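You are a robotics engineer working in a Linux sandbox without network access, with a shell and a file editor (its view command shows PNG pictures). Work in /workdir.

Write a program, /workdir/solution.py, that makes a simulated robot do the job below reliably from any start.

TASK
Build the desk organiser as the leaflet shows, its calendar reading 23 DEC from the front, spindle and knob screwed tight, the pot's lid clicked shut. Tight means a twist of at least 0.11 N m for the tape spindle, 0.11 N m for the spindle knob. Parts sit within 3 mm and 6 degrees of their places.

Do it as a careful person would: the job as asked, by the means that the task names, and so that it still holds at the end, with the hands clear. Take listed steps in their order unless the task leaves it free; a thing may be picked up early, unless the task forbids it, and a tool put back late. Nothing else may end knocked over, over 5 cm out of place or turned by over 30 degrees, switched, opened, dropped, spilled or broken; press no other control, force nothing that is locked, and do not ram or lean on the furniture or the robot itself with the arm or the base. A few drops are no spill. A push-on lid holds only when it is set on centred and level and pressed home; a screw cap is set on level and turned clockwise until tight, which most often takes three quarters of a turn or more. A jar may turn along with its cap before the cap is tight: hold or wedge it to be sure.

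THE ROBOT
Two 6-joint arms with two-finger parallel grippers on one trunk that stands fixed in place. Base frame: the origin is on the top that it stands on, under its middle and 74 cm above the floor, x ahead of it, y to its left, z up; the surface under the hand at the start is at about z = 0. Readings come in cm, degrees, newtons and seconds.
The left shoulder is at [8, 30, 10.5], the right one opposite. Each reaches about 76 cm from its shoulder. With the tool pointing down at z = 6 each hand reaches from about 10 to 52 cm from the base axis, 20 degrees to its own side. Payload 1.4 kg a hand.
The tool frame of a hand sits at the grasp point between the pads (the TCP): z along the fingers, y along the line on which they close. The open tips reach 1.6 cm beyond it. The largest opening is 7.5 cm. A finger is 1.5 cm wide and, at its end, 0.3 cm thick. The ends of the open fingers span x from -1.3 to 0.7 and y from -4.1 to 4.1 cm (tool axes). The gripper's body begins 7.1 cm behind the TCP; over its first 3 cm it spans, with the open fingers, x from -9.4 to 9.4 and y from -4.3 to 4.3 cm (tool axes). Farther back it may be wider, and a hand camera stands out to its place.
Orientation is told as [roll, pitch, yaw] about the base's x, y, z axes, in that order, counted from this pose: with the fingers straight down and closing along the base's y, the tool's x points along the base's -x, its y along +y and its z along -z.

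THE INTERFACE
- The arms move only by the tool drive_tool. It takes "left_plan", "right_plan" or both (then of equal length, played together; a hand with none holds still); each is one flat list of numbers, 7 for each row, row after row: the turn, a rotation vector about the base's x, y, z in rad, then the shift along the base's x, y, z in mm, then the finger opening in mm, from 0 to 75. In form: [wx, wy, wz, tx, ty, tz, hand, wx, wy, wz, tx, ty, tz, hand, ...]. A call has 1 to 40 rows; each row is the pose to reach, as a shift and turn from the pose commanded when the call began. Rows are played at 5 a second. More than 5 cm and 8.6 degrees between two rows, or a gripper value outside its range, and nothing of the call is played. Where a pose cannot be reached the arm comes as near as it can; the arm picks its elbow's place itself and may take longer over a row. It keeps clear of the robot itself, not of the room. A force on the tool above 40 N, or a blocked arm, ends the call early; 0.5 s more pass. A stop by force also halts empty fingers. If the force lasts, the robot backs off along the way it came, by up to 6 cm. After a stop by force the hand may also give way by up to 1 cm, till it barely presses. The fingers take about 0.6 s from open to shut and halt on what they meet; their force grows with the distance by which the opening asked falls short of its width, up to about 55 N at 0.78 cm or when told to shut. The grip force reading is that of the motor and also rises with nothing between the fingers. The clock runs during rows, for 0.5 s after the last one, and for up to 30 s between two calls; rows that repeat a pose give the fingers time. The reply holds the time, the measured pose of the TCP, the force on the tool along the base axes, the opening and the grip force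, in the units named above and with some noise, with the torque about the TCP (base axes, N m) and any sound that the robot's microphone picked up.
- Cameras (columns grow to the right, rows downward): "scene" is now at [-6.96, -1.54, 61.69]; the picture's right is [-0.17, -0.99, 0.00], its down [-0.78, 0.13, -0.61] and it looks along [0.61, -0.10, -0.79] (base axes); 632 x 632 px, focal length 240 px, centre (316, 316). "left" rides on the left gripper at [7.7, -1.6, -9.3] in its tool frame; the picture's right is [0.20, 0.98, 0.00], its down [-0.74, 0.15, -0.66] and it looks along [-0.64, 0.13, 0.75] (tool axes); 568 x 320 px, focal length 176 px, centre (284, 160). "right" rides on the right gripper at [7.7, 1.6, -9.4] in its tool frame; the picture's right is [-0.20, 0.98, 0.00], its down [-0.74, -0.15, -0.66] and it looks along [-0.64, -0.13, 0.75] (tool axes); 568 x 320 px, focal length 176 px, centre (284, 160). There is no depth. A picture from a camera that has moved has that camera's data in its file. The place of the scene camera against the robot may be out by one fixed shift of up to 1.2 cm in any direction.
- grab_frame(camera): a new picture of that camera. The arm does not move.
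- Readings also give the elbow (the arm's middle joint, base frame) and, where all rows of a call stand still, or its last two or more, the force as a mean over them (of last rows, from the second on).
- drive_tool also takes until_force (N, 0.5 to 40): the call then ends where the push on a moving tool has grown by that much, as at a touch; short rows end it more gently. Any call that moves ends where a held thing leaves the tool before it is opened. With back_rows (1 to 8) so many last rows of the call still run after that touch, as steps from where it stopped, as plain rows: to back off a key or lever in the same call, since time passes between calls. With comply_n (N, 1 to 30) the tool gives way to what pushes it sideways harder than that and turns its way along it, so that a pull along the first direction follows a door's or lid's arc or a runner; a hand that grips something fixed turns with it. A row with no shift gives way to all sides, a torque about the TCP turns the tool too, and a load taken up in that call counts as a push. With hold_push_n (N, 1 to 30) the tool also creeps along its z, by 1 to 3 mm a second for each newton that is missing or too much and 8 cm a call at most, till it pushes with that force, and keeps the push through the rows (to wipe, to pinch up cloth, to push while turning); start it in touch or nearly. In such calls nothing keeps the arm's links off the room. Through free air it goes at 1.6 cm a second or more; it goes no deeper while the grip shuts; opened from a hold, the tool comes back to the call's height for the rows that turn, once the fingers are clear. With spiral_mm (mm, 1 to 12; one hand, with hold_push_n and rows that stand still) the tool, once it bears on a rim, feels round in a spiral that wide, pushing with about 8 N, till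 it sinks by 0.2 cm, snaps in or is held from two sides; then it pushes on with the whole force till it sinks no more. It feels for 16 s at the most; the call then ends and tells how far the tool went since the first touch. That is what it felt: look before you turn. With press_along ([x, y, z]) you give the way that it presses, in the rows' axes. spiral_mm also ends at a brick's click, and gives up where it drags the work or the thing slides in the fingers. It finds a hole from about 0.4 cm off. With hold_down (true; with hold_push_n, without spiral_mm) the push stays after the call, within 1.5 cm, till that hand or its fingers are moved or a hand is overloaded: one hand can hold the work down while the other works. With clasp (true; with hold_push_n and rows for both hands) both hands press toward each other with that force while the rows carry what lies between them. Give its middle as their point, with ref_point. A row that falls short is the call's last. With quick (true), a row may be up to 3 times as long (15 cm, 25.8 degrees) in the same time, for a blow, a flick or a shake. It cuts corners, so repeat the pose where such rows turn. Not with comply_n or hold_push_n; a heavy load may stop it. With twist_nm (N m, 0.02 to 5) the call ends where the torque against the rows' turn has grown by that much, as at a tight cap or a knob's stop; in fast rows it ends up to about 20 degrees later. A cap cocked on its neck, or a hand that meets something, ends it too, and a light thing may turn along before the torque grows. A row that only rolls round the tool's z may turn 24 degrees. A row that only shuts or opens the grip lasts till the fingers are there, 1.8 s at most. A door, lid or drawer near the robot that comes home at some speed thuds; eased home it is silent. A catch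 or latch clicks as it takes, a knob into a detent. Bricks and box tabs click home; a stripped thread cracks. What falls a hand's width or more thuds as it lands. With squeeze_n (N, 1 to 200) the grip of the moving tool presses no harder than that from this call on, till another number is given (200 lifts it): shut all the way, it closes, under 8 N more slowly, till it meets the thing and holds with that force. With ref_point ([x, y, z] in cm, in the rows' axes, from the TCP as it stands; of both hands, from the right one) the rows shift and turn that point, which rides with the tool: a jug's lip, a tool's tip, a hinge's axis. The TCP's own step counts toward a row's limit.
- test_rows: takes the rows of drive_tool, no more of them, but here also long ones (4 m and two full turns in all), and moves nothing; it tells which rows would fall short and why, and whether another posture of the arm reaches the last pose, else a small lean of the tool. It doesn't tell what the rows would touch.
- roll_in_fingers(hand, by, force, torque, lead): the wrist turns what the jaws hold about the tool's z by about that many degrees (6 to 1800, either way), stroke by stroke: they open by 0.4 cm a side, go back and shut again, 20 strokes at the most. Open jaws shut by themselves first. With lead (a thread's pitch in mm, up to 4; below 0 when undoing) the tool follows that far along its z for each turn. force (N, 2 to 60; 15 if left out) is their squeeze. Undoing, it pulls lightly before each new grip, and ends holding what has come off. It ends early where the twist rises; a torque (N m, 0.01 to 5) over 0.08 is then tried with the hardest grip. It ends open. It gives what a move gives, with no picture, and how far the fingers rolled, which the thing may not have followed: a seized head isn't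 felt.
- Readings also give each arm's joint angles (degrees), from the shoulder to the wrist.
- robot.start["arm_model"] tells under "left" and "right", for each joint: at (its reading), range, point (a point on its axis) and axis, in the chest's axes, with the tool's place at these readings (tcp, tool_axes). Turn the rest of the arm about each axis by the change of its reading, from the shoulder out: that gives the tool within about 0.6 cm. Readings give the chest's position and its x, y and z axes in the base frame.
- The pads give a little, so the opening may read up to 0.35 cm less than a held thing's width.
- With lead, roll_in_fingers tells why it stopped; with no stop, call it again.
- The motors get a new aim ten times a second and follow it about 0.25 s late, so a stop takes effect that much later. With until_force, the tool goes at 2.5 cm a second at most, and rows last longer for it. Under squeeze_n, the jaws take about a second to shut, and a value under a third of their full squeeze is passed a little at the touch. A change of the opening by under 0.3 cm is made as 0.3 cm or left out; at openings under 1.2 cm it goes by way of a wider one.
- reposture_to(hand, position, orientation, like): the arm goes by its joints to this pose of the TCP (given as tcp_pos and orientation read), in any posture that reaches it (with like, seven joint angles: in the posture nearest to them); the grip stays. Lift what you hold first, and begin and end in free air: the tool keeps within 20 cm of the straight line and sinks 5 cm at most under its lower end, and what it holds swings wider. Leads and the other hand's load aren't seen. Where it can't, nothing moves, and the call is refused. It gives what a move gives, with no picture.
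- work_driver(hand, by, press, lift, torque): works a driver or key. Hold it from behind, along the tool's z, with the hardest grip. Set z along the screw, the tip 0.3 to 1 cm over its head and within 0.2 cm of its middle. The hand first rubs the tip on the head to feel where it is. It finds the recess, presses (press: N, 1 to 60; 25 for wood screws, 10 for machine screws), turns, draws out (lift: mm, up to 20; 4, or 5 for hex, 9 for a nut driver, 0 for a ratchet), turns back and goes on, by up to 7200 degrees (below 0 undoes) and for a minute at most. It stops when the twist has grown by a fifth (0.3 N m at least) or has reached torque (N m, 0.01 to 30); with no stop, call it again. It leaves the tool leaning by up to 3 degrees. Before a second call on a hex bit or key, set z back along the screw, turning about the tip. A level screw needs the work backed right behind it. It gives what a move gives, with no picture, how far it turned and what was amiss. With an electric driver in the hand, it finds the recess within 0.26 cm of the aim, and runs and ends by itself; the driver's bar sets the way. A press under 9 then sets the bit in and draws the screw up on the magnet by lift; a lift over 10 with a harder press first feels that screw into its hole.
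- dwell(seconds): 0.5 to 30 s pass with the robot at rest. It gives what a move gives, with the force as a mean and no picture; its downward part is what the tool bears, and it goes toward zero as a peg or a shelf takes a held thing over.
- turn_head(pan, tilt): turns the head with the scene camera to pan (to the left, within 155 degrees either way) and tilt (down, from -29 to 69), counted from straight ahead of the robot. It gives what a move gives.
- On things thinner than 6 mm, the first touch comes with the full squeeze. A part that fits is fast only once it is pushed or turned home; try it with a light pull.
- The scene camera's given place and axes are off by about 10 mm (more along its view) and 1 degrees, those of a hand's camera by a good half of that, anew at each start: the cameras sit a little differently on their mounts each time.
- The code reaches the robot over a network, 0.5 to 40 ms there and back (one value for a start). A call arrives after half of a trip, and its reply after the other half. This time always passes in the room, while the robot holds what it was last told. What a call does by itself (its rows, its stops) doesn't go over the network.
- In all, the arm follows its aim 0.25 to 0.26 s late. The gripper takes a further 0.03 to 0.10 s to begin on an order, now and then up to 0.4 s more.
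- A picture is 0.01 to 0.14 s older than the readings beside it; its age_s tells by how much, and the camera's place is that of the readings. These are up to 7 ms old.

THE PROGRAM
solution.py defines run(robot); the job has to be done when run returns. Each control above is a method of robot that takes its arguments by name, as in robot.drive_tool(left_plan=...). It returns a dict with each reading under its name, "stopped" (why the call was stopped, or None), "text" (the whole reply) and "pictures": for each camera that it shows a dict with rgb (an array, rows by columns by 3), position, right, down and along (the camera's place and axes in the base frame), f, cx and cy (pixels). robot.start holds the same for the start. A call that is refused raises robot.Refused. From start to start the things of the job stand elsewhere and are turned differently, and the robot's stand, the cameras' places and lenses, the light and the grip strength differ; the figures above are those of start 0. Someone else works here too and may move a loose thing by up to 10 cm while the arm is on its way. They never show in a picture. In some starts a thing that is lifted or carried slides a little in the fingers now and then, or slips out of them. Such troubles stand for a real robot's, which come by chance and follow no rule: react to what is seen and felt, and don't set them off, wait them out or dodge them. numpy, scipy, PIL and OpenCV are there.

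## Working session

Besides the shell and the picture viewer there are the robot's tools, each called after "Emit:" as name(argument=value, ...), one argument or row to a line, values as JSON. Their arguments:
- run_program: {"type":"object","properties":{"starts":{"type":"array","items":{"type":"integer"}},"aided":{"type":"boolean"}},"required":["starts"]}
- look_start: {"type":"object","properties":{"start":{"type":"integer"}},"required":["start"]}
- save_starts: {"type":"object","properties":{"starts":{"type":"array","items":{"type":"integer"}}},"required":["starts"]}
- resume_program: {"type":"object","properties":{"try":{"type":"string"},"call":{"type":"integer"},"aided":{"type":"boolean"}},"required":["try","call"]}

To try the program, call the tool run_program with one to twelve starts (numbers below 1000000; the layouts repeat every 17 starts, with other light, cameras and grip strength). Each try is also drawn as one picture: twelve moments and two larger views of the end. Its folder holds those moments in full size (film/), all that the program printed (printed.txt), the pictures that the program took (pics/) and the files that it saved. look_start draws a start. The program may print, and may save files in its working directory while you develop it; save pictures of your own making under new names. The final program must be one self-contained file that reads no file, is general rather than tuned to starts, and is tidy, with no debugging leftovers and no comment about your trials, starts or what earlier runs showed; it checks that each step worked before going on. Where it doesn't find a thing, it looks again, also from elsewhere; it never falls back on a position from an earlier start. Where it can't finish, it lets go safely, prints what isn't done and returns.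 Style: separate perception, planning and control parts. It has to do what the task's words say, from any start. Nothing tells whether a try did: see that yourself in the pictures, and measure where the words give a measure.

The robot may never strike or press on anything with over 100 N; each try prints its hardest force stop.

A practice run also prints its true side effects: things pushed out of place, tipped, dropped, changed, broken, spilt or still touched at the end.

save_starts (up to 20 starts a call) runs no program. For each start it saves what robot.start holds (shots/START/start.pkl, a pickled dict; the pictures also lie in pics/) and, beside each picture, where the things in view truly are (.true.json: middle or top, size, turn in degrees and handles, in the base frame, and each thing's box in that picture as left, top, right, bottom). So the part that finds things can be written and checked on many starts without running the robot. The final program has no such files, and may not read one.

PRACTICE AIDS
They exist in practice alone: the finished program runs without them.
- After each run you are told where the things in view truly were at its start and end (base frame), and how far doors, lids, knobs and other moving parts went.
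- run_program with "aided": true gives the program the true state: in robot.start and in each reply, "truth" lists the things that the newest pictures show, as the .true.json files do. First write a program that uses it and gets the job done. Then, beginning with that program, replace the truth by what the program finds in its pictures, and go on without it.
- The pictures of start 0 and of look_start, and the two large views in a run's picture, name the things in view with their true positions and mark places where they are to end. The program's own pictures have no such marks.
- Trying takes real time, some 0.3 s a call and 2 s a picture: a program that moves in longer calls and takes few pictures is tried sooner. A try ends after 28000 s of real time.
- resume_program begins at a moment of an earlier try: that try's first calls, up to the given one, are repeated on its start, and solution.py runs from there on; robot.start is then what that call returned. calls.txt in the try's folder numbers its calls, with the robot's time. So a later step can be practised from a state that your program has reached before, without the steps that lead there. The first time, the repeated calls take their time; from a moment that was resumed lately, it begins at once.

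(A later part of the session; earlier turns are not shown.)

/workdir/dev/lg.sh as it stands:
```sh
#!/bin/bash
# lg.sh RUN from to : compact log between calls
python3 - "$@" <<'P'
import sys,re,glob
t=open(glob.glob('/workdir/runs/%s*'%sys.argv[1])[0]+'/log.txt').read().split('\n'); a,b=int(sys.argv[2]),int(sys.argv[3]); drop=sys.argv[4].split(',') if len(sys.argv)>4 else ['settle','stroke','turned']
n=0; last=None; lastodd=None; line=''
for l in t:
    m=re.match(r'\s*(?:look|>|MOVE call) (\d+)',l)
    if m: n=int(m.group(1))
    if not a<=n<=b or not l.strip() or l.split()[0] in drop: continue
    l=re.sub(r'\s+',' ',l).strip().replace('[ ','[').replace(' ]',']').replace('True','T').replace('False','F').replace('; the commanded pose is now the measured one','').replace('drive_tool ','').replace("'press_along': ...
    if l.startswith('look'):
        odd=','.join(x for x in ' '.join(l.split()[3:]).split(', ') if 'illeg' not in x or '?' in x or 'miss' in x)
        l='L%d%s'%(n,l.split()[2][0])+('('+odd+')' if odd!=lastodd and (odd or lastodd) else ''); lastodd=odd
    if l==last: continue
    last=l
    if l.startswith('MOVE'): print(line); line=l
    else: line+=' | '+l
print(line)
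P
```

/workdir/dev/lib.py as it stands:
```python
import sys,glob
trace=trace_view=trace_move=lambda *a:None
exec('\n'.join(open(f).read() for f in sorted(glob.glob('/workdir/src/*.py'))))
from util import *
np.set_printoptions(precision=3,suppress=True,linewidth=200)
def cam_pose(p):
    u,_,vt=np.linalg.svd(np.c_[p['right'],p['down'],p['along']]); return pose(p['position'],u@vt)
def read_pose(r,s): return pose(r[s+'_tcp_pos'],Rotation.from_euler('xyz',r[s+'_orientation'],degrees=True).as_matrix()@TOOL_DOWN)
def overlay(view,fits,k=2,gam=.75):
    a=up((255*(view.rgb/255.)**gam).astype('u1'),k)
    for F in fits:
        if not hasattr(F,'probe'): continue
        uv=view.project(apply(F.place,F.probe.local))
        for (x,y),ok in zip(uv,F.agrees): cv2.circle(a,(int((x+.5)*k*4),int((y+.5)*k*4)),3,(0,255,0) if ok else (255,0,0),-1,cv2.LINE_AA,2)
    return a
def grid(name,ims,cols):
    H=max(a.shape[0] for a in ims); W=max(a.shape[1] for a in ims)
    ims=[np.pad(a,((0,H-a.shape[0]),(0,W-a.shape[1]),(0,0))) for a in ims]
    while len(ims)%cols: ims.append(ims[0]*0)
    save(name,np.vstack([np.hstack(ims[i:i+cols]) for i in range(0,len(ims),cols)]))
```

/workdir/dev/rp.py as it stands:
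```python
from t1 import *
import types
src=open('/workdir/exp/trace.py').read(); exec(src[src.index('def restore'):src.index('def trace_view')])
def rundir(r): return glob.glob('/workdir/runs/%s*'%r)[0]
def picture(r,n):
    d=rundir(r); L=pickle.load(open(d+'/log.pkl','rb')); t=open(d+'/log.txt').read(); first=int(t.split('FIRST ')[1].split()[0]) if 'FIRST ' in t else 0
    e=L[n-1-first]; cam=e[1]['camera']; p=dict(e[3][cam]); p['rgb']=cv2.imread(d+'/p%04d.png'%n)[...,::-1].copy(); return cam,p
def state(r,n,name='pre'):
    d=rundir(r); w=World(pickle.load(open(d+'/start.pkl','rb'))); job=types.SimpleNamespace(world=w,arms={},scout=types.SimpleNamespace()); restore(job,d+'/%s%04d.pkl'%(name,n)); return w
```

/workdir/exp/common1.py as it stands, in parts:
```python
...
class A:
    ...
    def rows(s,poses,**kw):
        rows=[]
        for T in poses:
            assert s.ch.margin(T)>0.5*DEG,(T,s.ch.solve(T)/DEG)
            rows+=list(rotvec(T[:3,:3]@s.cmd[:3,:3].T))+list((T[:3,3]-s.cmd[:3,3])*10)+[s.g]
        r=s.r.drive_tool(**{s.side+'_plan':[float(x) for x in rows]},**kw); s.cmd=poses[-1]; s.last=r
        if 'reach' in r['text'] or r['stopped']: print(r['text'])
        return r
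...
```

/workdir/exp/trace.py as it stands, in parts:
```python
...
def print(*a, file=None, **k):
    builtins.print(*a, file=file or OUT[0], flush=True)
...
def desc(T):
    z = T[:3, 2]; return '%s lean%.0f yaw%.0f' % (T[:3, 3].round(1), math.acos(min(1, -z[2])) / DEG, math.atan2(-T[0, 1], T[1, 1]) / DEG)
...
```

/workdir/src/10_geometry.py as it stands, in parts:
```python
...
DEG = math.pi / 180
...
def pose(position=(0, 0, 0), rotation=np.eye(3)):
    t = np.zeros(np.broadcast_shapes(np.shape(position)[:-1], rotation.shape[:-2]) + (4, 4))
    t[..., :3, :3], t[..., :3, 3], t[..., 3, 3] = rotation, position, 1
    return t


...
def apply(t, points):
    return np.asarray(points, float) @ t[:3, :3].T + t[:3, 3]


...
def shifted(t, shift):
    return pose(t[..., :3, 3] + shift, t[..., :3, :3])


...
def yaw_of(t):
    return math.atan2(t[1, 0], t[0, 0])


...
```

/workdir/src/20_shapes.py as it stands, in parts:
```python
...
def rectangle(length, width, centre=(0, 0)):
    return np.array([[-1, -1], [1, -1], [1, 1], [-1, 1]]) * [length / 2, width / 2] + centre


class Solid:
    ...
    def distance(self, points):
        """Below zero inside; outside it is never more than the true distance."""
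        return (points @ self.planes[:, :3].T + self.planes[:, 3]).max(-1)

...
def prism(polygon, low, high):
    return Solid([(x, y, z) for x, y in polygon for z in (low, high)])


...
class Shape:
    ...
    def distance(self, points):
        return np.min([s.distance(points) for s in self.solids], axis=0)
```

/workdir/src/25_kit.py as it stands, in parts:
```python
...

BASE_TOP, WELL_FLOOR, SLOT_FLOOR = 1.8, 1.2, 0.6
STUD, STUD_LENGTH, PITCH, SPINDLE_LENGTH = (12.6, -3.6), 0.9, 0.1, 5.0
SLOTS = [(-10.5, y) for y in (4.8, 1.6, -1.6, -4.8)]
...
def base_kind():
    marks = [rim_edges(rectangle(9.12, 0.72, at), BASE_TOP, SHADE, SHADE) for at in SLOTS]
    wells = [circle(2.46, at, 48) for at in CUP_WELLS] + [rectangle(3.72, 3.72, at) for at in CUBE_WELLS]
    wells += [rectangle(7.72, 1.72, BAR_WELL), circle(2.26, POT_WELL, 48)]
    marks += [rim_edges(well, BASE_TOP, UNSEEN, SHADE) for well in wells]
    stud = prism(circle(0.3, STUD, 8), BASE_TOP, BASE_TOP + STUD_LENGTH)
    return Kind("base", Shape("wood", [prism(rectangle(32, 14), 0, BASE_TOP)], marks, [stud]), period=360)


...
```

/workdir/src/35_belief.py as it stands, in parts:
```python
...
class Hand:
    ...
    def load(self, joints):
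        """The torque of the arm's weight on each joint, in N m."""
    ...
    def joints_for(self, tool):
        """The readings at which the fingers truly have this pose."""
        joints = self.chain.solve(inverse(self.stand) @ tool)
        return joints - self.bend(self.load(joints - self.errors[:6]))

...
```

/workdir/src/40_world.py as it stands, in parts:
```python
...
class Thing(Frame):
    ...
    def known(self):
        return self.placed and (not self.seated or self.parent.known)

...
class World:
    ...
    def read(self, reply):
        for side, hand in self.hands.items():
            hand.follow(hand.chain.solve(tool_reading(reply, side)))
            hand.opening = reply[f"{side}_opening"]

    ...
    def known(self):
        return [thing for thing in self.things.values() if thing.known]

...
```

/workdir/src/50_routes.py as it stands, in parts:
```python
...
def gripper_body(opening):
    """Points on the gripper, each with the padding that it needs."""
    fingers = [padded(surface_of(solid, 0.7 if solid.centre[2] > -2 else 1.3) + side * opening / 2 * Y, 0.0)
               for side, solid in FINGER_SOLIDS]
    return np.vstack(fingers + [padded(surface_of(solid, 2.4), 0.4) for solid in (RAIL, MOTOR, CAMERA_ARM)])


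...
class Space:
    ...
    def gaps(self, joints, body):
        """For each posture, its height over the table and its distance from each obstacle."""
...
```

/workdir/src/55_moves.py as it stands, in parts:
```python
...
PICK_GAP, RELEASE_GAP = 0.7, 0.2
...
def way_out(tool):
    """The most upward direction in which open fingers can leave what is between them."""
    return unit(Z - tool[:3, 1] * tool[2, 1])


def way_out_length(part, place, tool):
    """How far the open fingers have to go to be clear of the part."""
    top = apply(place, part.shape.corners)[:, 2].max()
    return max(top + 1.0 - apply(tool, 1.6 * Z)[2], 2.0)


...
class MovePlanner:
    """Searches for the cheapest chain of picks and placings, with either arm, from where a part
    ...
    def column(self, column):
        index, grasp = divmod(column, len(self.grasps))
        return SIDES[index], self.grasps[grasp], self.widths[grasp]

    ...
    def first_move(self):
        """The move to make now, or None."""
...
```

```bash
cd /workdir && cat dev/t1.py | head -60; cat dev/p1.py; cat dev/fr.py
```

```text
from lib import *
import time
NAME={'organiser base':'base','month bar':'month bar','clip pot':'pot','clip pot lid':'lid','tape spindle':'spindle'}
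def compare(w,tr):
    o=[]
    for t in w.things.values():
        if not t.known: o.append(t.name+':MISSING'); continue
        key={'base':'base','divider':'divider','cup':'cup','cube':'cube','bar':'bar','pot':'clip pot','roll':'roll','lid':'lid','spindle':'spindle'}.get(t.name.split()[-1])
        c=[x for x in tr if key and x['name'].endswith(key)]
        if not c: continue
        b=w.base.pose; tb=tr[0]; G=pose(tb['centre'][:2]+[0],rot_z(tb['yaw']*DEG))@inverse(b)
        d=min(norm((apply(G,t.pose[:3,3])-x['centre'])[:2]) for x in c)
        if d>.7: o.append('%s:%.1f%s'%(t.name,d,t.pose[:3,3].round(1)))
        if not t.legible and 'cube' in t.name+'' or (not t.legible and 'bar' in t.name): o.append(t.name+':illegible')
    return ' '.join(o)
def show(w,v,k=2):
    a=up((255*(v.rgb/255.)**.75).astype('u1'),k); C=w.cameras[v.camera].pose
    for t in w.known():
        Zp=inverse(C)@t.pose; pr=EdgeProbe(v,t.shape,Zp,C[2,:3],w.blockers(v,t))
        for x,y in v.project(apply(Zp,pr.local)): cv2.circle(a,(int((x+.5)*k*4),int((y+.5)*k*4)),3,(0,255,0) if t.seen==w.looks else (255,0,0),-1,cv2.LINE_AA,2)
    return a
if __name__=='__main__':
  ims=[]
  for i in map(int,sys.argv[1:]):
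    st=start(i); w=World(st); log=pickle.load(open(f'../runs/005_start{i}/log.pkl','rb')); tr=truth(i); t0=time.time()
    for e in log:
        if e['pic'] is not None and e['tag']=='park': w.see(e['side'],e['pic'])
    v=w.see('scene',[e['scene'] for e in log if 'scene' in e][0]); w.search(v); print(i,'scene %.1fs'%(time.time()-t0),compare(w,tr))
    a=show(w,v,2.5); c=(v.project(apply(inverse(w.cameras['scene'].pose),[35,-12,0]))*2.5).astype(int); ims.append(a[max(c[1]-330,0):c[1]+200,max(c[0]-600,0):c[0]+500])
    for e in log:
        for s in SIDES: w.hands[s].follow(w.hands[s].chain.solve(read_pose(e['r'],s)))
        if e['tag']=='s': v=w.see(e['side'],e['pic']); w.search(v)
    print('   all %.1fs'%(time.time()-t0),compare(w,tr))
  grid('a'+sys.argv[1],ims,2)
from t1 import *
def survey(i):
    f=f'/tmp/w{i}.pkl'
    st=start(i); w=World(st); log=pickle.load(open(f'../runs/005_start{i}/log.pkl','rb'))
    for e in log:
        if e['pic'] is not None and e['tag']=='park': w.see(e['side'],e['pic'])
    v=w.see('scene',[e['scene'] for e in log if 'scene' in e][0]); w.search(v); w.search(v)
    for e in log:
        for s in SIDES: w.hands[s].follow(w.hands[s].chain.solve(read_pose(e['r'],s)))
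        if e['tag']=='s': v=w.see(e['side'],e['pic']); w.search(v)
    for s in SIDES: w.hands[s].read(w.hands[s].joints_for(PARKED[s]))
    return w
def desc(T):
    z=T[:3,2]; return '%s lean%3.0f yaw%4.0f'%(T[:3,3].round(1),math.acos(min(1,-z[2]))/DEG,math.atan2(-T[0,1],T[1,1])/DEG)
if __name__=='__main__':
  print(len(gripper_body(5)))
  for i in map(int,sys.argv[1:]):
    w=survey(i); print(i,compare(w,truth(i)),[t.name for t in w.known() if not t.sure])
    for k in PARTS:
        t=w.things[k.name]
        if not t.known: continue
        for n in range(4):
            t0=time.time(); P=MovePlanner(w,t); m=P.first_move(); t1=time.time()
            if m is None: print('  ',t.name,'NO PLAN',len(P.exact),'%.1fs'%(t1-t0)); break
            dest=m.spot if m.spot is not None else seat_pose(w,t)@m.spin
            h=w.hands[m.side]; a=t.pose@m.grasp; b=dest@m.grasp; S=Space(w,m.side,t); S.blind=False
            r=S.route(h.joints_for(shifted(a,2.5*Z)),h.joints_for(shifted(b,(k.entry+2)*Z)),loaded_body(m.width,t,inverse(m.grasp)))
            print('  %-14s %-5s %s -> %s %s cost %.1f n%d %.1fs route %s %.1fs'%(t.name,m.side,desc(a),desc(b),'seat' if m.spot is None else 'spot',P.search(1)[0],len(P.exact),t1-t0,r and (len(r[0]),round(float(r[1].min()),1)),time.time()-t1))
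            t.local=dest
            if m.spot is None: break
        t.local=seat_pose(w,t); t.seated=True
from lib import *
import sys
def series(run):
    d=glob.glob('/workdir/runs/%s*'%run)[0]; L=pickle.load(open(d+'/log.pkl','rb')); st=pickle.load(open(d+'/start.pkl','rb'))
    out={s:[] for s in SIDES}; C={s:None for s in SIDES}; ch={s:Chain(st['arm_model'][s]['point'][0]) for s in SIDES}
    if not open(d+'/printed.txt').read().startswith('FIRST'): C={s:read_pose(st,s) for s in SIDES}
    H=Hand(Belief(),ch['right'],read_pose(st,'right'))
    for n,(name,kw,r,_) in enumerate(L):
        if name!='drive_tool': continue
        s='left' if 'left_plan' in kw else 'right'; P=np.reshape(kw[s+'_plan'],(-1,7)); q=ch[s].solve(read_pose(r,s))
        if r['stopped'] or 'hold_push_n' in kw: C[s]=read_pose(r,s) if r['stopped'] else None; continue
        if C[s] is None: continue
        c0=ch[s].solve(C[s]); rows=[pose(C[s][:3,3]+p[3:6]/10,rot(p[:3])@C[s][:3,:3]) for p in P]; C[s]=rows[-1]
        cs=np.vstack([c0,ch[s].solve(np.array(rows))])
        out[s].append(dict(n=n,cs=cs,q=q,load=H.load(q),open=r[s+'_opening'],F=r[s+'_wrist_force']))
    return out
if __name__=='__main__':
    o=series(sys.argv[1])[sys.argv[2]]; last=None
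    for e in o[:int(sys.argv[3])]:
        if last is not None: print(e['n'],len(e['cs']),'dc',((e['cs'][-1]-e['cs'][0])/DEG).round(2),'dq',((e['q']-last)/DEG).round(2),'c-q',((e['cs'][-1]-e['q'])/DEG).round(2),e['load'][1:4].round(1))
        last=e['q']
```

```bash
cd /workdir && for s in 2 5 7 16; do echo == $s; grep -E "twist_nm|turned|stroke " runs/011_start$s/log.txt | grep -E "turned|stroke " | head -52 | tr -s ' ' | cut -c1-60 | awk '/turned/{printf "\n%s", $0} /stroke/{printf " |%s", $0}' | sed -n '8,30p' | cut -c1-110; done
```

```text
== 2
 turned 234.55 True 104.07 | stroke True [0.03 0. 0.24] [ 27.3 -15.71 0.03] -92.26
 turned 234.68 True 104.16 | stroke True [0.03 0. 0.18] [ 27.26 -15.75 0.03] -92.4
 turned 234.8 True 102.84 | stroke True [0.03 0.01 0.11] [ 27.26 -15.78 0.03] -92.44
 turned 233.64 True 101.08 | stroke True [0.03 0. 0.06] [ 27.21 -15.78 0.03] -92.58
 turned 14.25 False -94.48 | stroke True [0.03 0. 0.06] [ 27.22 -15.78 0.03] -92.58
 turned 234.27 True 98.89 | stroke True [0.03 0. 0.03] [ 27.2 -15.77 0.03] -92.64
 turned 234.43 True 97.38 | stroke True [0.03 0. 0.02] [ 27.17 -15.78 0.04] -92.75
 turned 17.89 False -93.65 | stroke True [0.03 0. 0.04] [ 27.17 -15.78 0.04] -92.79
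 turned 234.44 True 99.21 | stroke True [0.02 0. 0.01] [ 27.14 -15.82 0.04] -92.88
 turned 234.47 True 98.38 | stroke True [ 0.02 -0. 0. ] [ 27.11 -15.83 0.04] -92.94
 turned 234.45 True 97.11 | stroke True [ 0.02 -0. -0.01] [ 27.08 -15.83 0.04] -93.18
 turned 234.48 True 96.04 | stroke True [ 0.02 -0. -0.01] [ 27.06 -15.83 0.04] -93.28
 turned 15.23 False -92.16 | stroke True [ 0.02 -0. 0.02] [ 27.05 -15.85 0.04] -93.3
 turned 234.04 True 99.68 | stroke True [ 0.02 -0. -0. ] [ 27.03 -15.85 0.04] -93.34
 turned 5.52 False -13.0 | stroke True [ 0. -0.02 0.04] [ 27.08 -15.84 0.04] -93.18
 turned 193.04 True 108.35 | stroke True [ 0. -0.02 0.01] [ 27.02 -15.82 0.04] -93.48
 turned 233.53 True 106.2 | stroke True [ 0. -0.02 -0.02] [ 26.98 -15.84 0.04] -93.6
 turned 10.49 False -92.59 | stroke True [ 0.01 -0.02 0.01] [ 26.97 -15.85 0.04] -93.66
 turned 233.97 True 99.82 | stroke True [ 0.01 -0.02 -0.02] [ 26.97 -15.85 0.04] -93.69
 turned 18.42 False -91.29 | stroke True [ 0.01 -0.01 -0.01] [ 26.96 -15.87 0.04] -93.65
== 5
 turned 234.56 True 105.95 | stroke True [ 0.01 -0. 0.25] [ 30.67 -18.1 0.04] -84.73
 turned 234.62 True 105.57 | stroke True [ 0.01 -0. 0.17] [ 30.64 -18.11 0.04] -84.75
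 turned 234.83 True 104.95 | stroke True [ 0.01 -0. 0.12] [ 30.65 -18.12 0.04] -84.85
 turned 130.11 False 8.99 | stroke True [ 0.01 -0.01 0.09] [ 30.68 -18.1 0.04] -84.82
 turned 35.28 False -7.53 | stroke True [ 0.01 -0.01 0.08] [ 30.66 -18.1 0.04] -84.91
 turned 8.43 False -47.64
 turned 164.78 True 110.03 | stroke True [-0.01 -0.01 0.69] [ 30.64 -18.07 0.06] -85.05
 turned 234.69 True 110.09 | stroke True [-0.02 -0.01 0.62] [ 30.66 -18.09 0.06] -84.85
 turned 234.79 True 109.07 | stroke True [-0.02 -0.01 0.55] [ 30.65 -18.1 0.06] -84.88
 turned 234.75 True 108.18 | stroke True [-0.03 -0.01 0.48] [ 30.66 -18.1 0.06] -84.91
 turned 234.49 True 107.36 | stroke True [-0.03 -0.01 0.42] [ 30.64 -18.11 0.06] -84.94
 turned 234.57 True 106.51 | stroke True [-0.03 -0.01 0.34] [ 30.62 -18.12 0.06] -84.99
 turned 234.65 True 105.85 | stroke True [-0.03 -0.01 0.26] [ 30.58 -18.15 0.06] -84.84
 turned 234.45 True 104.88 | stroke True [-0.03 -0.01 0.2 ] [ 30.61 -18.14 0.07] -84.95
 turned 234.21 True 103.69 | stroke True [-0.03 -0.01 0.14] [ 30.65 -18.16 0.07] -84.89
 turned 116.24 False -3.64 | stroke True [-0.03 -0.01 0.12] [ 30.67 -18.16 0.07] -84.83
 turned 32.37 False -22.84 | stroke True [-0.03 -0.01 0.11] [ 30.67 -18.16 0.07] -84.87
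 turned 27.37 False -46.87 | stroke False [-0.03 -0.01 0.11] [ 30.65 -18.17 0.07] -84.95
 turned 23.17 False -77.17
== 7
 turned 234.5 True 104.69 | stroke True [ 0.02 -0.02 0.26] [ 25.17 -14.71 0.02] -94.61
 turned 234.53 True 102.99 | stroke True [ 0.02 -0.02 0.2 ] [ 25.19 -14.74 0.02] -94.56
 turned 234.78 True 102.87 | stroke True [ 0.02 -0.02 0.13] [ 25.16 -14.78 0.02] -94.66
 turned 216.43 False 82.71 | stroke True [ 0.02 -0.02 0.08] [ 25.08 -14.78 0.03] -94.52
 turned 13.07 False 44.35
 turned 155.06 True 108.77 | stroke True [-0.01 -0. 0.67] [ 25.16 -14.8 0.05] -94.59
 turned 234.94 True 107.74 | stroke True [-0.02 -0.01 0.61] [ 25.15 -14.79 0.05] -94.55
 turned 234.62 True 106.97 | stroke True [-0.03 -0.01 0.55] [ 25.15 -14.8 0.05] -94.61
 turned 234.5 True 105.19 | stroke True [-0.03 -0.02 0.48] [ 25.14 -14.82 0.05] -94.64
 turned 234.64 True 103.88 | stroke True [-0.03 -0.02 0.41] [ 25.15 -14.84 0.05] -94.67
 turned 234.61 True 103.03 | stroke True [-0.03 -0.02 0.34] [ 25.16 -14.84 0.05] -94.67
 turned 234.45 True 101.82 | stroke True [-0.04 -0.02 0.27] [ 25.16 -14.87 0.05] -94.57
 turned 235.05 True 101.55 | stroke True [-0.04 -0.03 0.2 ] [ 25.18 -14.89 0.05] -94.58
 turned 234.62 True 100.86 | stroke True [-0.04 -0.03 0.13] [ 25.17 -14.89 0.05] -94.63
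 turned 130.18 False 7.57 | stroke True [-0.03 -0.02 0.12] [ 25.13 -14.87 0.05] -94.53
 turned 2.15 False -33.84
== 16
 turned 234.33 True 106.42 | stroke True [0.03 0.01 0.23] [ 29.02 -16.03 0.03] -94.58
 turned 234.68 True 105.81 | stroke True [0.03 0.01 0.15] [ 28.99 -16.05 0.03] -94.72
 turned 234.62 True 104.56 | stroke True [0.03 0.01 0.1 ] [ 28.99 -16.06 0.04] -94.74
 turned 165.02 False 39.31 | stroke True [ 0.02 -0. 0.04] [ 29.03 -16.02 0.04] -94.64
 turned 9.11 False 1.66
 turned 129.91 True 109.91 | stroke True [-0.01 -0.04 0.66] [ 29.08 -16.05 0.06] -94.65
 turned 130.82 True 114.02 | stroke True [-0.01 -0.04 0.61] [ 28.89 -16.09 0.07] -94.91
 turned 234.5 True 109.22 | stroke True [-0.01 -0.04 0.57] [ 28.68 -16.08 0.07] -95.67
 turned 234.43 True 108.24 | stroke True [-0.01 -0.04 0.5 ] [ 28.68 -16.12 0.07] -95.53
 turned 234.28 True 106.56 | stroke True [-0.01 -0.04 0.44] [ 28.7 -16.13 0.07] -95.51
 turned 234.6 True 105.46 | stroke True [-0.01 -0.03 0.38] [ 28.7 -16.15 0.07] -95.44
 turned 234.72 True 104.9 | stroke True [-0.01 -0.03 0.32] [ 28.69 -16.19 0.07] -95.43
 turned 234.48 True 103.89 | stroke True [-0.01 -0.03 0.26] [ 28.69 -16.23 0.07] -95.38
 turned 234.9 True 102.93 | stroke True [-0.01 -0.03 0.19] [ 28.69 -16.25 0.07] -95.38
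 turned 234.62 True 102.42 | stroke True [-0.01 -0.03 0.13] [ 28.67 -16.27 0.07] -95.46
 turned 36.9 False -69.53 | stroke True [-0.01 -0.03 0.11] [ 28.64 -16.31 0.07] -95.53
 turned 8.39 False -101.38
```

```bash
cd /workdir && python3 - <<'P'
import pickle,numpy as np
for s in (2,5,7,16):
    L=pickle.load(open(f'runs/011_start{s}/log.pkl','rb')); k=0; print('start',s)
    for n,(name,kw,r,_) in enumerate(L):
        if 'twist_nm' in kw:
            side='left' if 'left_plan' in kw else 'right'
            k+=1
            if r['stopped'] or kw['twist_nm']>0.16 or k in (1,2,3): print(' ',n+1,kw['twist_nm'],len(kw[side+'_plan'])//7,'Tz',r[side+'_torque'][2],'F',r[side+'_wrist_force'],'grip',r[side+'_opening'],r[side+'_gripper_force'],'S' if r['stopped'] else '')
            if k>24: break
P
ls runs/011_start16 | grep -v -E '^(o|p|pre|snap)[0-9]'; cat runs/011_start16/*.txt | grep -i -m5 -E "twist of|tight"
```

```text
start 2
  50 0.15 19 Tz 0.07 F [0.2, -0.4, -1.1] grip 2.46 22.5 
  54 0.15 33 Tz 0.09 F [1.6, -1.2, 0.8] grip 2.5 15.1 
  58 0.15 33 Tz 0.07 F [1.8, -1.3, 0.3] grip 2.5 15.0 
  90 0.15 33 Tz -0.08 F [0.8, 1.4, 1.9] grip 2.5 14.3 S
  94 0.19 33 Tz 0.13 F [0.5, -0.7, 0.6] grip 2.5 14.9 
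  102 0.15 33 Tz -0.02 F [2.7, -1.1, 0.2] grip 2.5 14.7 S
  106 0.19 33 Tz 0.09 F [0.9, 0.6, 1.0] grip 2.5 14.6 
  122 0.15 33 Tz -0.19 F [0.5, -0.1, -0.8] grip 2.5 14.0 S
  126 0.19 33 Tz 0.2 F [-2.0, -1.3, -1.2] grip 2.5 14.7 
  137 0.15 21 Tz -0.16 F [0.2, -0.1, -1.4] grip 2.5 22.5 S
  141 0.19 28 Tz 0.17 F [0.6, -0.9, 0.2] grip 2.5 15.3 
  149 0.15 33 Tz -0.06 F [1.2, 0.5, 0.1] grip 2.5 14.8 S
  153 0.19 33 Tz 0.13 F [1.7, -1.4, 1.6] grip 2.5 14.9 
start 5
  40 0.15 24 Tz 0.07 F [-1.0, -1.3, 1.2] grip 2.49 23.1 
  44 0.15 33 Tz 0.06 F [0.3, -1.5, 0.3] grip 2.49 14.8 
  48 0.15 33 Tz 0.14 F [-0.1, -2.9, 0.4] grip 2.49 15.5 
  76 0.15 33 Tz -0.14 F [-1.9, 0.5, -0.2] grip 2.49 16.7 S
  80 0.19 24 Tz -0.09 F [-0.3, -0.2, 0.7] grip 2.52 14.9 S
  84 0.19 26 Tz -0.21 F [2.1, 0.7, 0.6] grip 2.49 16.1 S
  182 0.15 33 Tz -0.11 F [-0.1, 1.7, -0.2] grip 3.25 16.0 S
  186 0.19 26 Tz -0.07 F [0.1, -0.2, 0.6] grip 3.25 17.6 S
  190 0.19 29 Tz -0.08 F [1.5, 1.2, 0.7] grip 3.28 17.6 S
  194 0.19 32 Tz -0.13 F [1.2, 0.4, 1.2] grip 3.25 16.8 S
start 7
  44 0.15 19 Tz 0.04 F [1.4, -0.4, 1.2] grip 2.49 22.8 
  48 0.15 33 Tz 0.05 F [1.9, -1.0, 0.2] grip 2.49 14.4 
  52 0.15 33 Tz 0.03 F [0.3, -1.7, 1.8] grip 2.49 14.3 
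  80 0.15 33 Tz -0.12 F [-0.9, 0.6, 0.1] grip 2.52 11.0 S
  84 0.19 13 Tz -0.06 F [-0.3, 0.8, 0.1] grip 2.49 14.4 S
  200 0.15 33 Tz -0.01 F [-0.9, -0.1, 0.2] grip 3.27 15.5 S
  204 0.19 25 Tz -0.08 F [1.2, 1.5, 0.3] grip 3.3 17.0 S
start 16
  38 0.15 20 Tz 0.04 F [0.2, -1.3, 0.4] grip 2.48 21.9 
  42 0.15 33 Tz 0.05 F [2.0, -0.2, -0.2] grip 2.48 15.9 
  46 0.15 33 Tz 0.13 F [-1.7, -1.6, -1.3] grip 2.48 16.2 
  74 0.15 33 Tz -0.08 F [-1.6, 0.9, -0.5] grip 2.52 14.2 S
  78 0.19 20 Tz -0.08 F [0.5, 0.9, -0.4] grip 2.48 16.0 S
  208 0.15 33 Tz -0.13 F [1.1, 0.1, 0.7] grip 3.3 15.2 S
  212 0.19 33 Tz -0.14 F [1.1, 1.7, 1.4] grip 3.23 13.9 S
calls.txt
film
film.png
log.pkl
log.txt
pics
printed.txt
solution.py
start.pkl
```

```bash
cd /workdir && grep -n -E "^MOVE|SETBACK|GAVE" runs/011_start7/log.txt | cut -c1-150 | sed -n '1,60p' | grep -n -E "cube|bar|SET|GAVE" | head -30; python3 - <<'P'
import json,glob
t=json.load(open(glob.glob('/workdir/shots/16/pics/*scene*.true.json')[0]))
t=t if isinstance(t,list) else t.get('things',t)
for x in t: print(x['name'],x.get('centre'),x.get('size'))
P
```

```text
8:227:  SETBACK something has moved
9:255:  SETBACK there is no way to take the teal divider to its place
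10:256:  SETBACK there is no way to take the teal divider to its place
11:257:  SETBACK there is no way to take the teal divider to its place
12:258:  SETBACK there is no way to take the teal divider to its place
13:259:  GAVE UP teal divider
14:260:  SETBACK there is no way to take the orange divider to its place
15:261:  SETBACK there is no way to take the orange divider to its place
16:262:  SETBACK there is no way to take the orange divider to its place
17:263:  SETBACK there is no way to take the orange divider to its place
18:264:  SETBACK there is no way to take the orange divider to its place
19:265:  SETBACK there is no way to take the orange divider to its place
20:266:  GAVE UP orange divider
21:267:  SETBACK there is no way to take the yellow divider to its place
22:268:  SETBACK there is no way to take the yellow divider to its place
23:269:  SETBACK there is no way to take the yellow divider to its place
24:270:  SETBACK there is no way to take the yellow divider to its place
25:271:  SETBACK there is no way to take the yellow divider to its place
26:272:  SETBACK there is no way to take the yellow divider to its place
27:273:  GAVE UP yellow divider
29:292:MOVE call 276 cpu 40 teal cube left [40.7 26.6  2.5] lean15 yaw58 -> [ 23.7 -11.7   3.9] lean15 yaw-95 seat
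30:295:  SETBACK something has moved
31:296:MOVE call 278 cpu 41 teal cube left [44.5 30.7  2.5] lean15 yaw57 -> [ 23.7 -11.7   3.9] lean15 yaw-95 seat
32:314:MOVE call 292 cpu 42 orange cube left [23.8 20.4  4. ] lean24 yaw3 -> [ 23.4 -15.6   3.9] lean23 yaw-95 seat
33:347:MOVE call 317 cpu 46 orange cube left [ 23.5 -15.6   4.6] lean25 yaw-94 -> [ 23.4 -15.4   4.6] lean23 yaw-95 seat
34:386:MOVE call 337 cpu 49 month bar left [16.7 20.5  4.6] lean7 yaw-89 -> [ 19.9 -13.4   3.7] lean8 yaw-95 seat
35:390:  SETBACK something has moved
36:480:  SETBACK the month bar was not found
37:573:  SETBACK the month bar was not found
38:667:  SETBACK the month bar was not found
organiser base [30.8, -15.4, 1.5] [32.0, 14.0, 3.0]
letter divider [34.3, 32.0, 2.9] [9.0, 0.6, 5.0]
letter divider [23.1, 32.0, 3.7] [9.0, 0.6, 6.5]
letter divider [39.9, 32.0, 4.4] [9.0, 0.6, 8.0]
letter divider [28.7, 32.0, 5.2] [9.0, 0.6, 9.5]
pencil cup [40.7, -57.7, 5.3] [4.8, 4.8, 9.0]
pencil cup [29.8, -66.0, 3.8] [4.8, 4.8, 7.5]
pencil cup [45.4, -48.1, 3.4] [4.8, 4.8, 6.0]
date cube [37.7, 24.1, 3.4] [3.6, 3.6, 3.6]
date cube [31.0, 19.0, 3.4] [3.6, 3.6, 3.6]
month bar [23.5, 19.0, 3.1] [7.6, 1.6, 1.6]
clip pot [30.8, -38.7, 2.4] [4.4, 4.4, 3.2]
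tape roll [23.7, -56.3, 1.6] [4.6, 4.6, 1.5]
tape roll [23.0, -40.4, 1.6] [4.6, 4.6, 1.5]
tape roll [20.3, -47.3, 1.6] [4.6, 4.6, 1.5]
clip pot lid [31.0, -44.9, 2.1] [4.4, 4.4, 2.5]
```

```bash
cd /workdir && dev/lg.sh 011_start7 292 345 | cut -c1-1500; echo; dev/lg.sh 011_start7 205 262 | cut -c1-1200
```

```text
 | L292l | released T [-0.04 -0.02 0.04] 1.18
MOVE call 292 cpu 42 orange cube left [23.8 20.4 4.] lean24 yaw3 -> [23.4 -15.6 3.9] lean23 yaw-95 seat | L294l | pick orange cube seen T [0.14 0.02 -0.01] [0.94 0.13 -2.5] | gripped 3.54 3.6 | L302l | held T T [0.25 0.14 2.66] 0.57 | L304l | held T T [-0.17 0.06 0.44] 0.57 | aim [-0.05 0.13 1.07] [-0.17 -0.02 -0.06] | probe 0.5 [0. 0.03 0.39] | L309l | held T T [-0.08 0.33 0.43] 0.89 | > 310 {'hold_push_n': 8, 'spiral_mm': 3} t 799.4 F [0.2, -2.6, 9.5] grip 3.54 21.7 ['the left tool went since the first touch: [0.03, -0.13, -0.37]'] | felt [0.05 0.34 -0.12] | L311l | held T T [0.16 0.41 0.09] 12.69 | > 312 {} t 800.5 F [-0.1, -0.5, 0.8] grip 4.05 0.2 STOP ['stops so far: 1, the hardest at 40 N', 'stopped in row 1 (left hand): the force on the tool passed its limit at 40 N (the readings are from after the stop)'] | L313l | released F [0.16 0.41 0.09] 12.7 | view orange cube [23.73 -16.13 3.26] left | > 314 {} t 804.8 F [-1.0, 3.6, -2.1] grip 7.5 0.1 ['stops so far: 1, the hardest at 40 N'] | L315l(orange cube?) | view orange cube [23.6 -16.23 3.28] left | > 316 {} t 807.8 F [0.1, -2.1, 0.3] grip 7.5 0.1 ['stops so far: 1, the hardest at 40 N'] | L317l()
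MOVE call 317 cpu 46 orange cube left [23.5 -15.6 4.6] lean25 yaw-94 -> [23.4 -15.4 4.6] lean23 yaw-95 seat | > 318 {} t 811.8 F [3.7, -8.2, 2.1] grip 5.1 0.0 ['stops so far: 1, the hardest at 40 N'] | L319l | pick orange cube seen T [-0.09 0.03 0.07] [0.1 0.26 0.2] | > 320 {} t 813.2 F [-1.3, 3.6, -1.8] grip 5.1 0.0 ['stops so far: 1, the hardest at 40 N'] | > 321 {} t 814.9 F [-0.6, 0.7, 1.6] grip 5.1 0.1 ['stops so far: 1, the hardest at 40 N'] | > 322 {} t 815.9 F [0.8, -1.6, 0.9] grip 5.1 0.1 ['stops so far: 1, the hardest at 40 N'] | > 323 {'squeeze_n': 25} t 817.4 F [0.2, -1.2, 0.8] grip 3.54 23.1 ['stops so far: 1, the hardest at 40 N'] | gripped 3.54 3.6 | > 324 {} t 819.1 F [-1.6, -0.5, -0.5] grip 3.54 22.3 ['stops so far: 1, the hardest at 40 N'] | > 325 {} t 821.5 F [-2.6, 2.6, -1.4] grip 3.54 23.1 ['stops so far: 1, the hardest at 40 N'] | L326l | held T T [0.13 0.28 2.82] 0.77 | > 327 {} t 823.3 F [1.2, -3.0, 0.0] grip 3.54 22.4 ['stops so far: 1, the hardest at 40 N'] | L328l | held T T [-0.11 0.12 0.72] 0.42 | > 329 {} t 824.5 F [1.7, -3.6, 0.1] grip 3.54 23.0 ['stops so far: 1, the hardest at 40 N'] | > 330 {} t 825.4 F [0.4, -1.5, -0.6] grip 3.54 22.5 ['stops so far: 1, the hardest at 40 N'] | aim [-0.04 -0.02 0.83] [-0.08 0.08 -0.24] | > 331 {} t 827.3 F [1.6, -2.9, 1.9] grip 3.54 23.1 ['stops so far: 1, the hardest at 40 N'] | probe 0.5 [0.08 0.03 0.41] | L332l | held T T [0.12 0.18 0.49] 0.66 | > 333 {'hold_push_n': 8, 'spiral_mm': 3} t 845.5 F [-4.5, 7.6
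MOVE call 337 cpu 49 month bar left [16.7 20.5 4.6] lean7 yaw-89 -> [19.9 -13.4 3.7] lean8 yaw-95 seat | > 338 {} t 859.1 F [0.6, 0.3, 8.9] grip 3.57 20.7 ['stops so far: 1, the hardest at 40 N'] | L339l(month bar:missing) | pick month bar seen F [37.86 -0.66 -2.08] [-0.28 -0.74 178.87] | SETBACK something has moved | view month bar [17. -18. 2.5] left | > 340 {} t 865.3 F [0.2, 1.1, -0.5] grip 7.47 0.1 ['stops so far: 1, the hardest at 40 N'] | L341l | view month bar [44. -63. 2.5] right | > 342 {} t 871.9 F [2.6, 0.6, 0.8] grip 7.47 0.0 ['stops so far: 1, the hardest at 40 N'] | > 343 {} t 875.8 F [-1.7, 1.3, -1.7] grip 7.5 0.0 ['stops so far: 1, the hardest at 40 N'] | L344r | view month bar [38. -54. 2.5] right | > 345 {} t 879.0 F [1.8, -1.5, 1.8] grip 7.5 0.1 ['stops so far: 1, the hardest at 40 N']

 | L206r | released T [-0.03 -0.02 0.1] 0.26
MOVE call 206 cpu 29 teal divider left [21.6 33.3 8.8] lean15 yaw91 -> [30.7 -4.7 9.1] lean15 yaw-94 seat | L209l | pick teal divider seen T [-0.01 -0.02 0.02] [-0.02 -0. -0.04] | gripped 0.54 0.6 | L218l | held T T [-0.04 0.23 2.95] 0.33 | L220l | held T T [-0.01 0.13 1.46] 0.25 | aim [-0.01 -0.06 1.69] [-0.17 -0.09 0.29] | probe 1.2 [0.02 0.07 1.17] | L223l | held T T [0.09 0.14 1.19] 0.69 | > 224 {'hold_push_n': 8, 'spiral_mm': 3} t 605.9 F [-1.0, -3.0, 14.0] grip 0.54 26.0 ['the left tool went since the first touch: [0.15, -0.05, -0.18]'] | felt [0.42 0.45 0.79] | L225l | held T T [1.19 0.77 0.77] 4.25 | down [0.98 0.74 0.59] | L228l | released T [1.06 1.01 0.78] 4.7
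MOVE call 228 cpu 31 teal divider left [31.9 -5.7 9.9] lean26 yaw-94 -> [30.7 -4.7 9.1] lean23 yaw-95 seat | L230l(teal divider:missing) | pick teal divider seen F [-0. 0. 0.] [-0.01 0.01 -0.01] | SETBACK something has moved | view teal divider [29. 3. 2.5] left | L232l | view teal divider [47. -3. 2.5] left | L234l | view teal divider [47. -3. 2.5] left | L236l | L238s(teal divider?) | view teal divider [37.2 -5.68 -0.02] right | L240r | view teal divider [36.66 -5.55 0.92] right | L242r | view teal divider [36.67 -5.55 0.92] right | L244r | L246s | view teal divider [37.2 -5.68 0.01] left | L248l | view teal divider [37.2 -5.68 0.01] left | L250l | view teal divider [36.81 -5.81 0.86] right | L253r | L255s | view teal divider [37.16 -5.68 0.01] right | L257r | view teal divider [36.44 -5.5 1.19] right | L259r | view teal divider [36.44 -5.5 1.19] right | L261r() | SETBACK there is no way to take the teal divider to its place | GAVE UP teal divider | SETBACK there is no way to take the orange divider to its place | GAVE UP orange divider | SETBACK there is no way to take the yellow divider to its place | GAVE UP yellow divider
MOVE call 261 cpu 39 white divider left [27.3 33.5 4.3] lean7 yaw-89 -> [21.3 -4. 4.7] lean8 yaw-95 seat
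```

```bash
cd /workdir && export OMP_NUM_THREADS=1 && python3 - <<'P'
import re
p='src/25_kit.py'; s=open(p).read()
s=s.replace("BASE_TOP, WELL_FLOOR, SLOT_FLOOR = 1.8, 1.2, 0.6","BASE_BOTTOM, SLOT_FLOOR, WELL_FLOOR, BASE_TOP = 0.2, 0.8, 1.4, 2.0")
s=s.replace("(12.6, -3.6), 0.9, 0.1, 5.0","(12.6, -3.6), 1.0, 0.1, 5.0")
s=s.replace("prism(rectangle(32, 14), 0, BASE_TOP)","prism(rectangle(32, 14), BASE_BOTTOM, BASE_TOP)")
open(p,'w').write(s)
P
cat dev/lib.py | head -30
cat > dev/d1.py <<'P'
from rp import *
run,n,name=sys.argv[1],int(sys.argv[2]),sys.argv[3]
w=state(run,n,'pre'); t=w.things[name]
P=MovePlanner(w,t); print('src',np.isfinite(P.costs[P.roles=='source']).sum(),'seat',np.isfinite(P.costs[P.roles=='seat']).sum(), t.pose[:3,3].round(1), t.pose[:3,:3].round(1).tolist())
t0=time.time(); m=P.first_move(); print(m and (m.side,desc(t.pose@m.grasp),m.spot is None),time.time()-t0,len(P.exact))
for role in ('source','seat','spot'):
    e=[P.costs[x] for x in P.exact if P.roles[x[0]]==role]; print(role,len(e),np.isfinite(e).sum(), np.round(sorted(e)[:3],1))
P
grep -n "def desc" dev/t1.py dev/rp.py; echo 'def desc(T):
    z=T[:3,2]; return "%s lean%3.0f yaw%4.0f"%(T[:3,3].round(1),math.acos(min(1,-z[2]))/DEG,math.atan2(-T[0,1],T[1,1])/DEG)' >> dev/rp.py
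cd dev; python3 d1.py 011_start16 331 "orange cube"; python3 d1.py 011_start16 348 pot
```

```text
import sys,glob
trace=trace_view=trace_move=lambda *a:None
exec('\n'.join(open(f).read() for f in sorted(glob.glob('/workdir/src/*.py'))))
from util import *
np.set_printoptions(precision=3,suppress=True,linewidth=200)
def cam_pose(p):
    u,_,vt=np.linalg.svd(np.c_[p['right'],p['down'],p['along']]); return pose(p['position'],u@vt)
def read_pose(r,s): return pose(r[s+'_tcp_pos'],Rotation.from_euler('xyz',r[s+'_orientation'],degrees=True).as_matrix()@TOOL_DOWN)
def overlay(view,fits,k=2,gam=.75):
    a=up((255*(view.rgb/255.)**gam).astype('u1'),k)
    for F in fits:
        if not hasattr(F,'probe'): continue
        uv=view.project(apply(F.place,F.probe.local))
        for (x,y),ok in zip(uv,F.agrees): cv2.circle(a,(int((x+.5)*k*4),int((y+.5)*k*4)),3,(0,255,0) if ok else (255,0,0),-1,cv2.LINE_AA,2)
    return a
def grid(name,ims,cols):
    H=max(a.shape[0] for a in ims); W=max(a.shape[1] for a in ims)
    ims=[np.pad(a,((0,H-a.shape[0]),(0,W-a.shape[1]),(0,0))) for a in ims]
    while len(ims)%cols: ims.append(ims[0]*0)
    save(name,np.vstack([np.hstack(ims[i:i+cols]) for i in range(0,len(ims),cols)]))
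src 102 seat 99 [29.7 18.5  3.3] [[1.0, 0.0, 0.0], [-0.0, 1.0, -0.0], [-0.0, 0.0, 1.0]]
None 5.6981282234191895 234
source 34 13 [0.1 0.1 0.2]
seat 99 0 [inf inf inf]
spot 101 22 [0.1 0.1 0.1]
src 651 seat 802 [ 28.9 -39.2   2.3] [[1.0, 0.0, 0.0], [-0.0, 1.0, -0.0], [-0.0, 0.0, 1.0]]
None 9.066524505615234 954
source 192 115 [0.1 0.2 0.2]
seat 640 1 [ 2. inf inf]
spot 122 17 [1.5 1.5 1.9]
```

```bash
cd /workdir/dev && export OMP_NUM_THREADS=1 && cat > d2.py <<'P'
from rp import *
run,n,name=sys.argv[1],int(sys.argv[2]),sys.argv[3]
w=state(run,n,'pre'); t=w.things[name]
P=MovePlanner(w,t); rows=[]
for row,col in zip(*np.nonzero(np.isfinite(P.costs)&(P.roles=='seat')[:,None])):
    side,grasp,width=P.column(col); sp=P.spaces[side]; place=P.places[row]; tool=place@grasp
    length=max(way_out_length(t,place,tool),t.kind.entry+2); J=sp.hand.joints_for(shifted(tool,np.linspace(0,length,6)[:,None]*way_out(tool)))
    body=gripper_body(width+2*RELEASE_GAP); g=sp.gaps(J,body).min(0); own=(t.shape.distance(apply(grasp,body[:,:3]))-body[:,3]).min()
    k=g.argmin(); ob='table' if k==0 else next((x.name for x in w.things.values() if sp.obstacles[k-1][0] in x.shape.solids),'arm')
    rows.append((round(g.min(),2),ob,round(own,2),side,desc(tool),round(P.costs[row,col],1)))
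rows.sort(reverse=True)
for r in rows[:8]: print(r)
print([(x.name,x.sure,x.seated) for x in w.known() if not x.fixture and (not x.sure or x.seated)], yaw_of(w.base.pose)/DEG)
P
python3 d2.py 011_start16 331 "orange cube"; python3 d2.py 011_start16 348 pot
```

```text
(np.float64(-0.04), 'orange divider', np.float64(0.2), 'left', '[ 28.2 -16.4   4.8] lean 23 yaw-101', np.float64(1.6))
(np.float64(-0.08), 'orange divider', np.float64(0.2), 'left', '[ 28.1 -16.7   4.1] lean 23 yaw-101', np.float64(1.1))
(np.float64(-0.13), 'orange divider', np.float64(0.2), 'left', '[ 28.2 -16.2   4.7] lean 30 yaw-101', np.float64(2.0))
(np.float64(-0.17), 'orange divider', np.float64(0.2), 'left', '[ 28.2 -16.6   4.1] lean 30 yaw-101', np.float64(1.6))
(np.float64(-0.22), 'teal cube', np.float64(0.2), 'left', '[ 26.9 -16.8   4.3] lean 52 yaw -11', np.float64(4.9))
(np.float64(-0.23), 'teal cube', np.float64(0.2), 'left', '[ 27.3 -16.8   4.7] lean 30 yaw -11', np.float64(2.0))
(np.float64(-0.3), 'teal cube', np.float64(0.2), 'left', '[ 27.  -16.8   4.5] lean 45 yaw -11', np.float64(3.7))
(np.float64(-0.36), 'teal cube', np.float64(0.2), 'left', '[ 27.7 -16.9   4.1] lean 30 yaw -11', np.float64(1.6))
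[('spindle', np.True_, True), ('pink roll', np.True_, True), ('green roll', np.True_, True), ('blue roll', np.True_, True), ('knob', True, True), ('teal divider', np.True_, np.True_), ('orange divider', np.True_, np.True_), ('yellow divider', np.True_, np.True_), ('white divider', True, np.True_)] -100.59164118240834
(np.float64(0.33), 'base', np.float64(0.2), 'left', '[ 25.3 -21.5   4.2] lean 30 yaw -91', np.float64(2.0))
(np.float64(0.33), 'base', np.float64(0.2), 'left', '[ 25.2 -21.5   4.2] lean 30 yaw -81', np.float64(2.0))
(np.float64(0.33), 'base', np.float64(0.2), 'left', '[ 25.1 -21.5   4.2] lean 30 yaw -71', np.float64(2.0))
(np.float64(0.33), 'base', np.float64(0.2), 'left', '[ 25.1 -21.5   4.2] lean 30 yaw -61', np.float64(2.0))
(np.float64(0.33), 'base', np.float64(0.2), 'left', '[ 25.  -21.6   4.2] lean 30 yaw -51', np.float64(2.0))
(np.float64(0.32), 'blue roll', np.float64(0.2), 'left', '[ 24.9 -21.6   4.2] lean 30 yaw -41', np.float64(2.1))
(np.float64(0.3), 'base', np.float64(0.21), 'left', '[ 25.1 -21.4   4.1] lean 37 yaw -71', np.float64(2.7))
(np.float64(0.3), 'base', np.float64(0.21), 'left', '[ 25.  -21.4   4.1] lean 37 yaw -61', np.float64(2.7))
[('spindle', np.True_, True), ('pink roll', np.True_, True), ('green roll', np.True_, True), ('blue roll', np.True_, True), ('knob', np.True_, True), ('teal divider', np.True_, np.True_), ('orange divider', np.True_, np.True_), ('yellow divider', np.True_, np.True_), ('white divider', np.True_, np.True_), ('teal cube', True, np.True_)] -100.59993544953774
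```

```bash
cd /workdir/dev && export OMP_NUM_THREADS=1 && sed -i 's/rows.append((round(g.min(),2),ob,round(own,2),side,desc(tool),round(P.costs\[row,col\],1)))/rows.append((round(float(g.min()),2),ob,round(float(own),2),side,desc(tool),round(float(P.costs[row,col]),1),round(float(sp.hand.chain.margin(J).min()\/DEG),1),(J[-1]\/DEG).round().tolist()))/; s/^for r in rows\[:8\]: print(r)/for s in SIDES:\n    for r in [r for r in rows if r[3]==s][:5]: print(*r)/; $d' d2.py && python3 d2.py 011_start16 331 "orange cube"; python3 d2.py 011_start16 348 pot
```

```text
-0.04 orange divider 0.2 left [ 28.2 -16.4   4.8] lean 23 yaw-101 1.6 -5.8 [-61.0, 59.0, 26.0, 79.0, 13.0, 40.0]
-0.08 orange divider 0.2 left [ 28.1 -16.7   4.1] lean 23 yaw-101 1.1 -10.3 [-61.0, 61.0, 22.0, 81.0, 13.0, 40.0]
-0.13 orange divider 0.2 left [ 28.2 -16.2   4.7] lean 30 yaw-101 2.0 20.5 [-59.0, 46.0, 52.0, 60.0, 18.0, 40.0]
-0.17 orange divider 0.2 left [ 28.2 -16.6   4.1] lean 30 yaw-101 1.6 18.9 [-59.0, 47.0, 51.0, 61.0, 18.0, 40.0]
-0.22 teal cube 0.2 left [ 26.9 -16.8   4.3] lean 52 yaw -11 4.9 23.0 [-74.0, 38.0, 74.0, 40.0, -47.0, -49.0]
-1.09 blue roll 0.2 right [ 27.9 -18.1   4.3] lean 52 yaw  79 5.0 17.1 [4.0, -16.0, 138.0, 38.0, -52.0, -65.0]
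-1.23 base 0.2 right [ 27.8 -18.3   4.2] lean 60 yaw  79 6.5 9.2 [-1.0, -15.0, 141.0, 36.0, -61.0, -69.0]
-1.24 base 0.2 right [ 28.  -17.6   3.9] lean 52 yaw  79 4.6 16.2 [5.0, -16.0, 138.0, 36.0, -52.0, -63.0]
-1.29 base 0.2 right [ 28.  -17.7   3.8] lean 60 yaw  79 6.1 9.7 [1.0, -15.0, 141.0, 33.0, -60.0, -66.0]
-1.46 arm 0.2 right [ 27.9 -18.    4.5] lean 45 yaw-101 3.9 13.3 [-8.0, -8.0, 143.0, 40.0, -47.0, 96.0]
0.33 base 0.2 left [ 25.3 -21.5   4.2] lean 30 yaw -91 2.0 5.1 [-65.0, 55.0, 37.0, 62.0, 11.0, 25.0]
0.33 base 0.2 left [ 25.2 -21.5   4.2] lean 30 yaw -81 2.0 9.8 [-66.0, 52.0, 42.0, 58.0, 6.0, 15.0]
0.33 base 0.2 left [ 25.1 -21.5   4.2] lean 30 yaw -71 2.0 11.6 [-67.0, 52.0, 44.0, 56.0, 1.0, 5.0]
0.33 base 0.2 left [ 25.1 -21.5   4.2] lean 30 yaw -61 2.0 11.1 [-68.0, 52.0, 43.0, 57.0, -5.0, -4.0]
0.33 base 0.2 left [ 25.  -21.6   4.2] lean 30 yaw -51 2.0 8.1 [-69.0, 53.0, 40.0, 59.0, -10.0, -14.0]
-0.53 arm 0.2 right [ 25.2 -22.7   3.9] lean 52 yaw  79 5.0 15.6 [-10.0, -16.0, 139.0, 55.0, -54.0, -87.0]
-0.79 table 0.21 right [ 25.  -22.8   3.8] lean 60 yaw  69 6.5 8.2 [-15.0, -23.0, 147.0, 46.0, -61.0, -78.0]
-0.8 table 0.21 right [ 25.3 -22.8   3.8] lean 60 yaw  89 7.1 3.3 [-14.0, -2.0, 132.0, 70.0, -59.0, -114.0]
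-0.8 table 0.21 right [ 25.2 -22.8   3.8] lean 60 yaw  79 6.5 8.6 [-15.0, -12.0, 139.0, 59.0, -61.0, -97.0]
-0.9 arm 0.21 right [ 25.2 -22.4   3.7] lean 52 yaw  79 4.6 15.6 [-9.0, -17.0, 139.0, 54.0, -54.0, -85.0]
```

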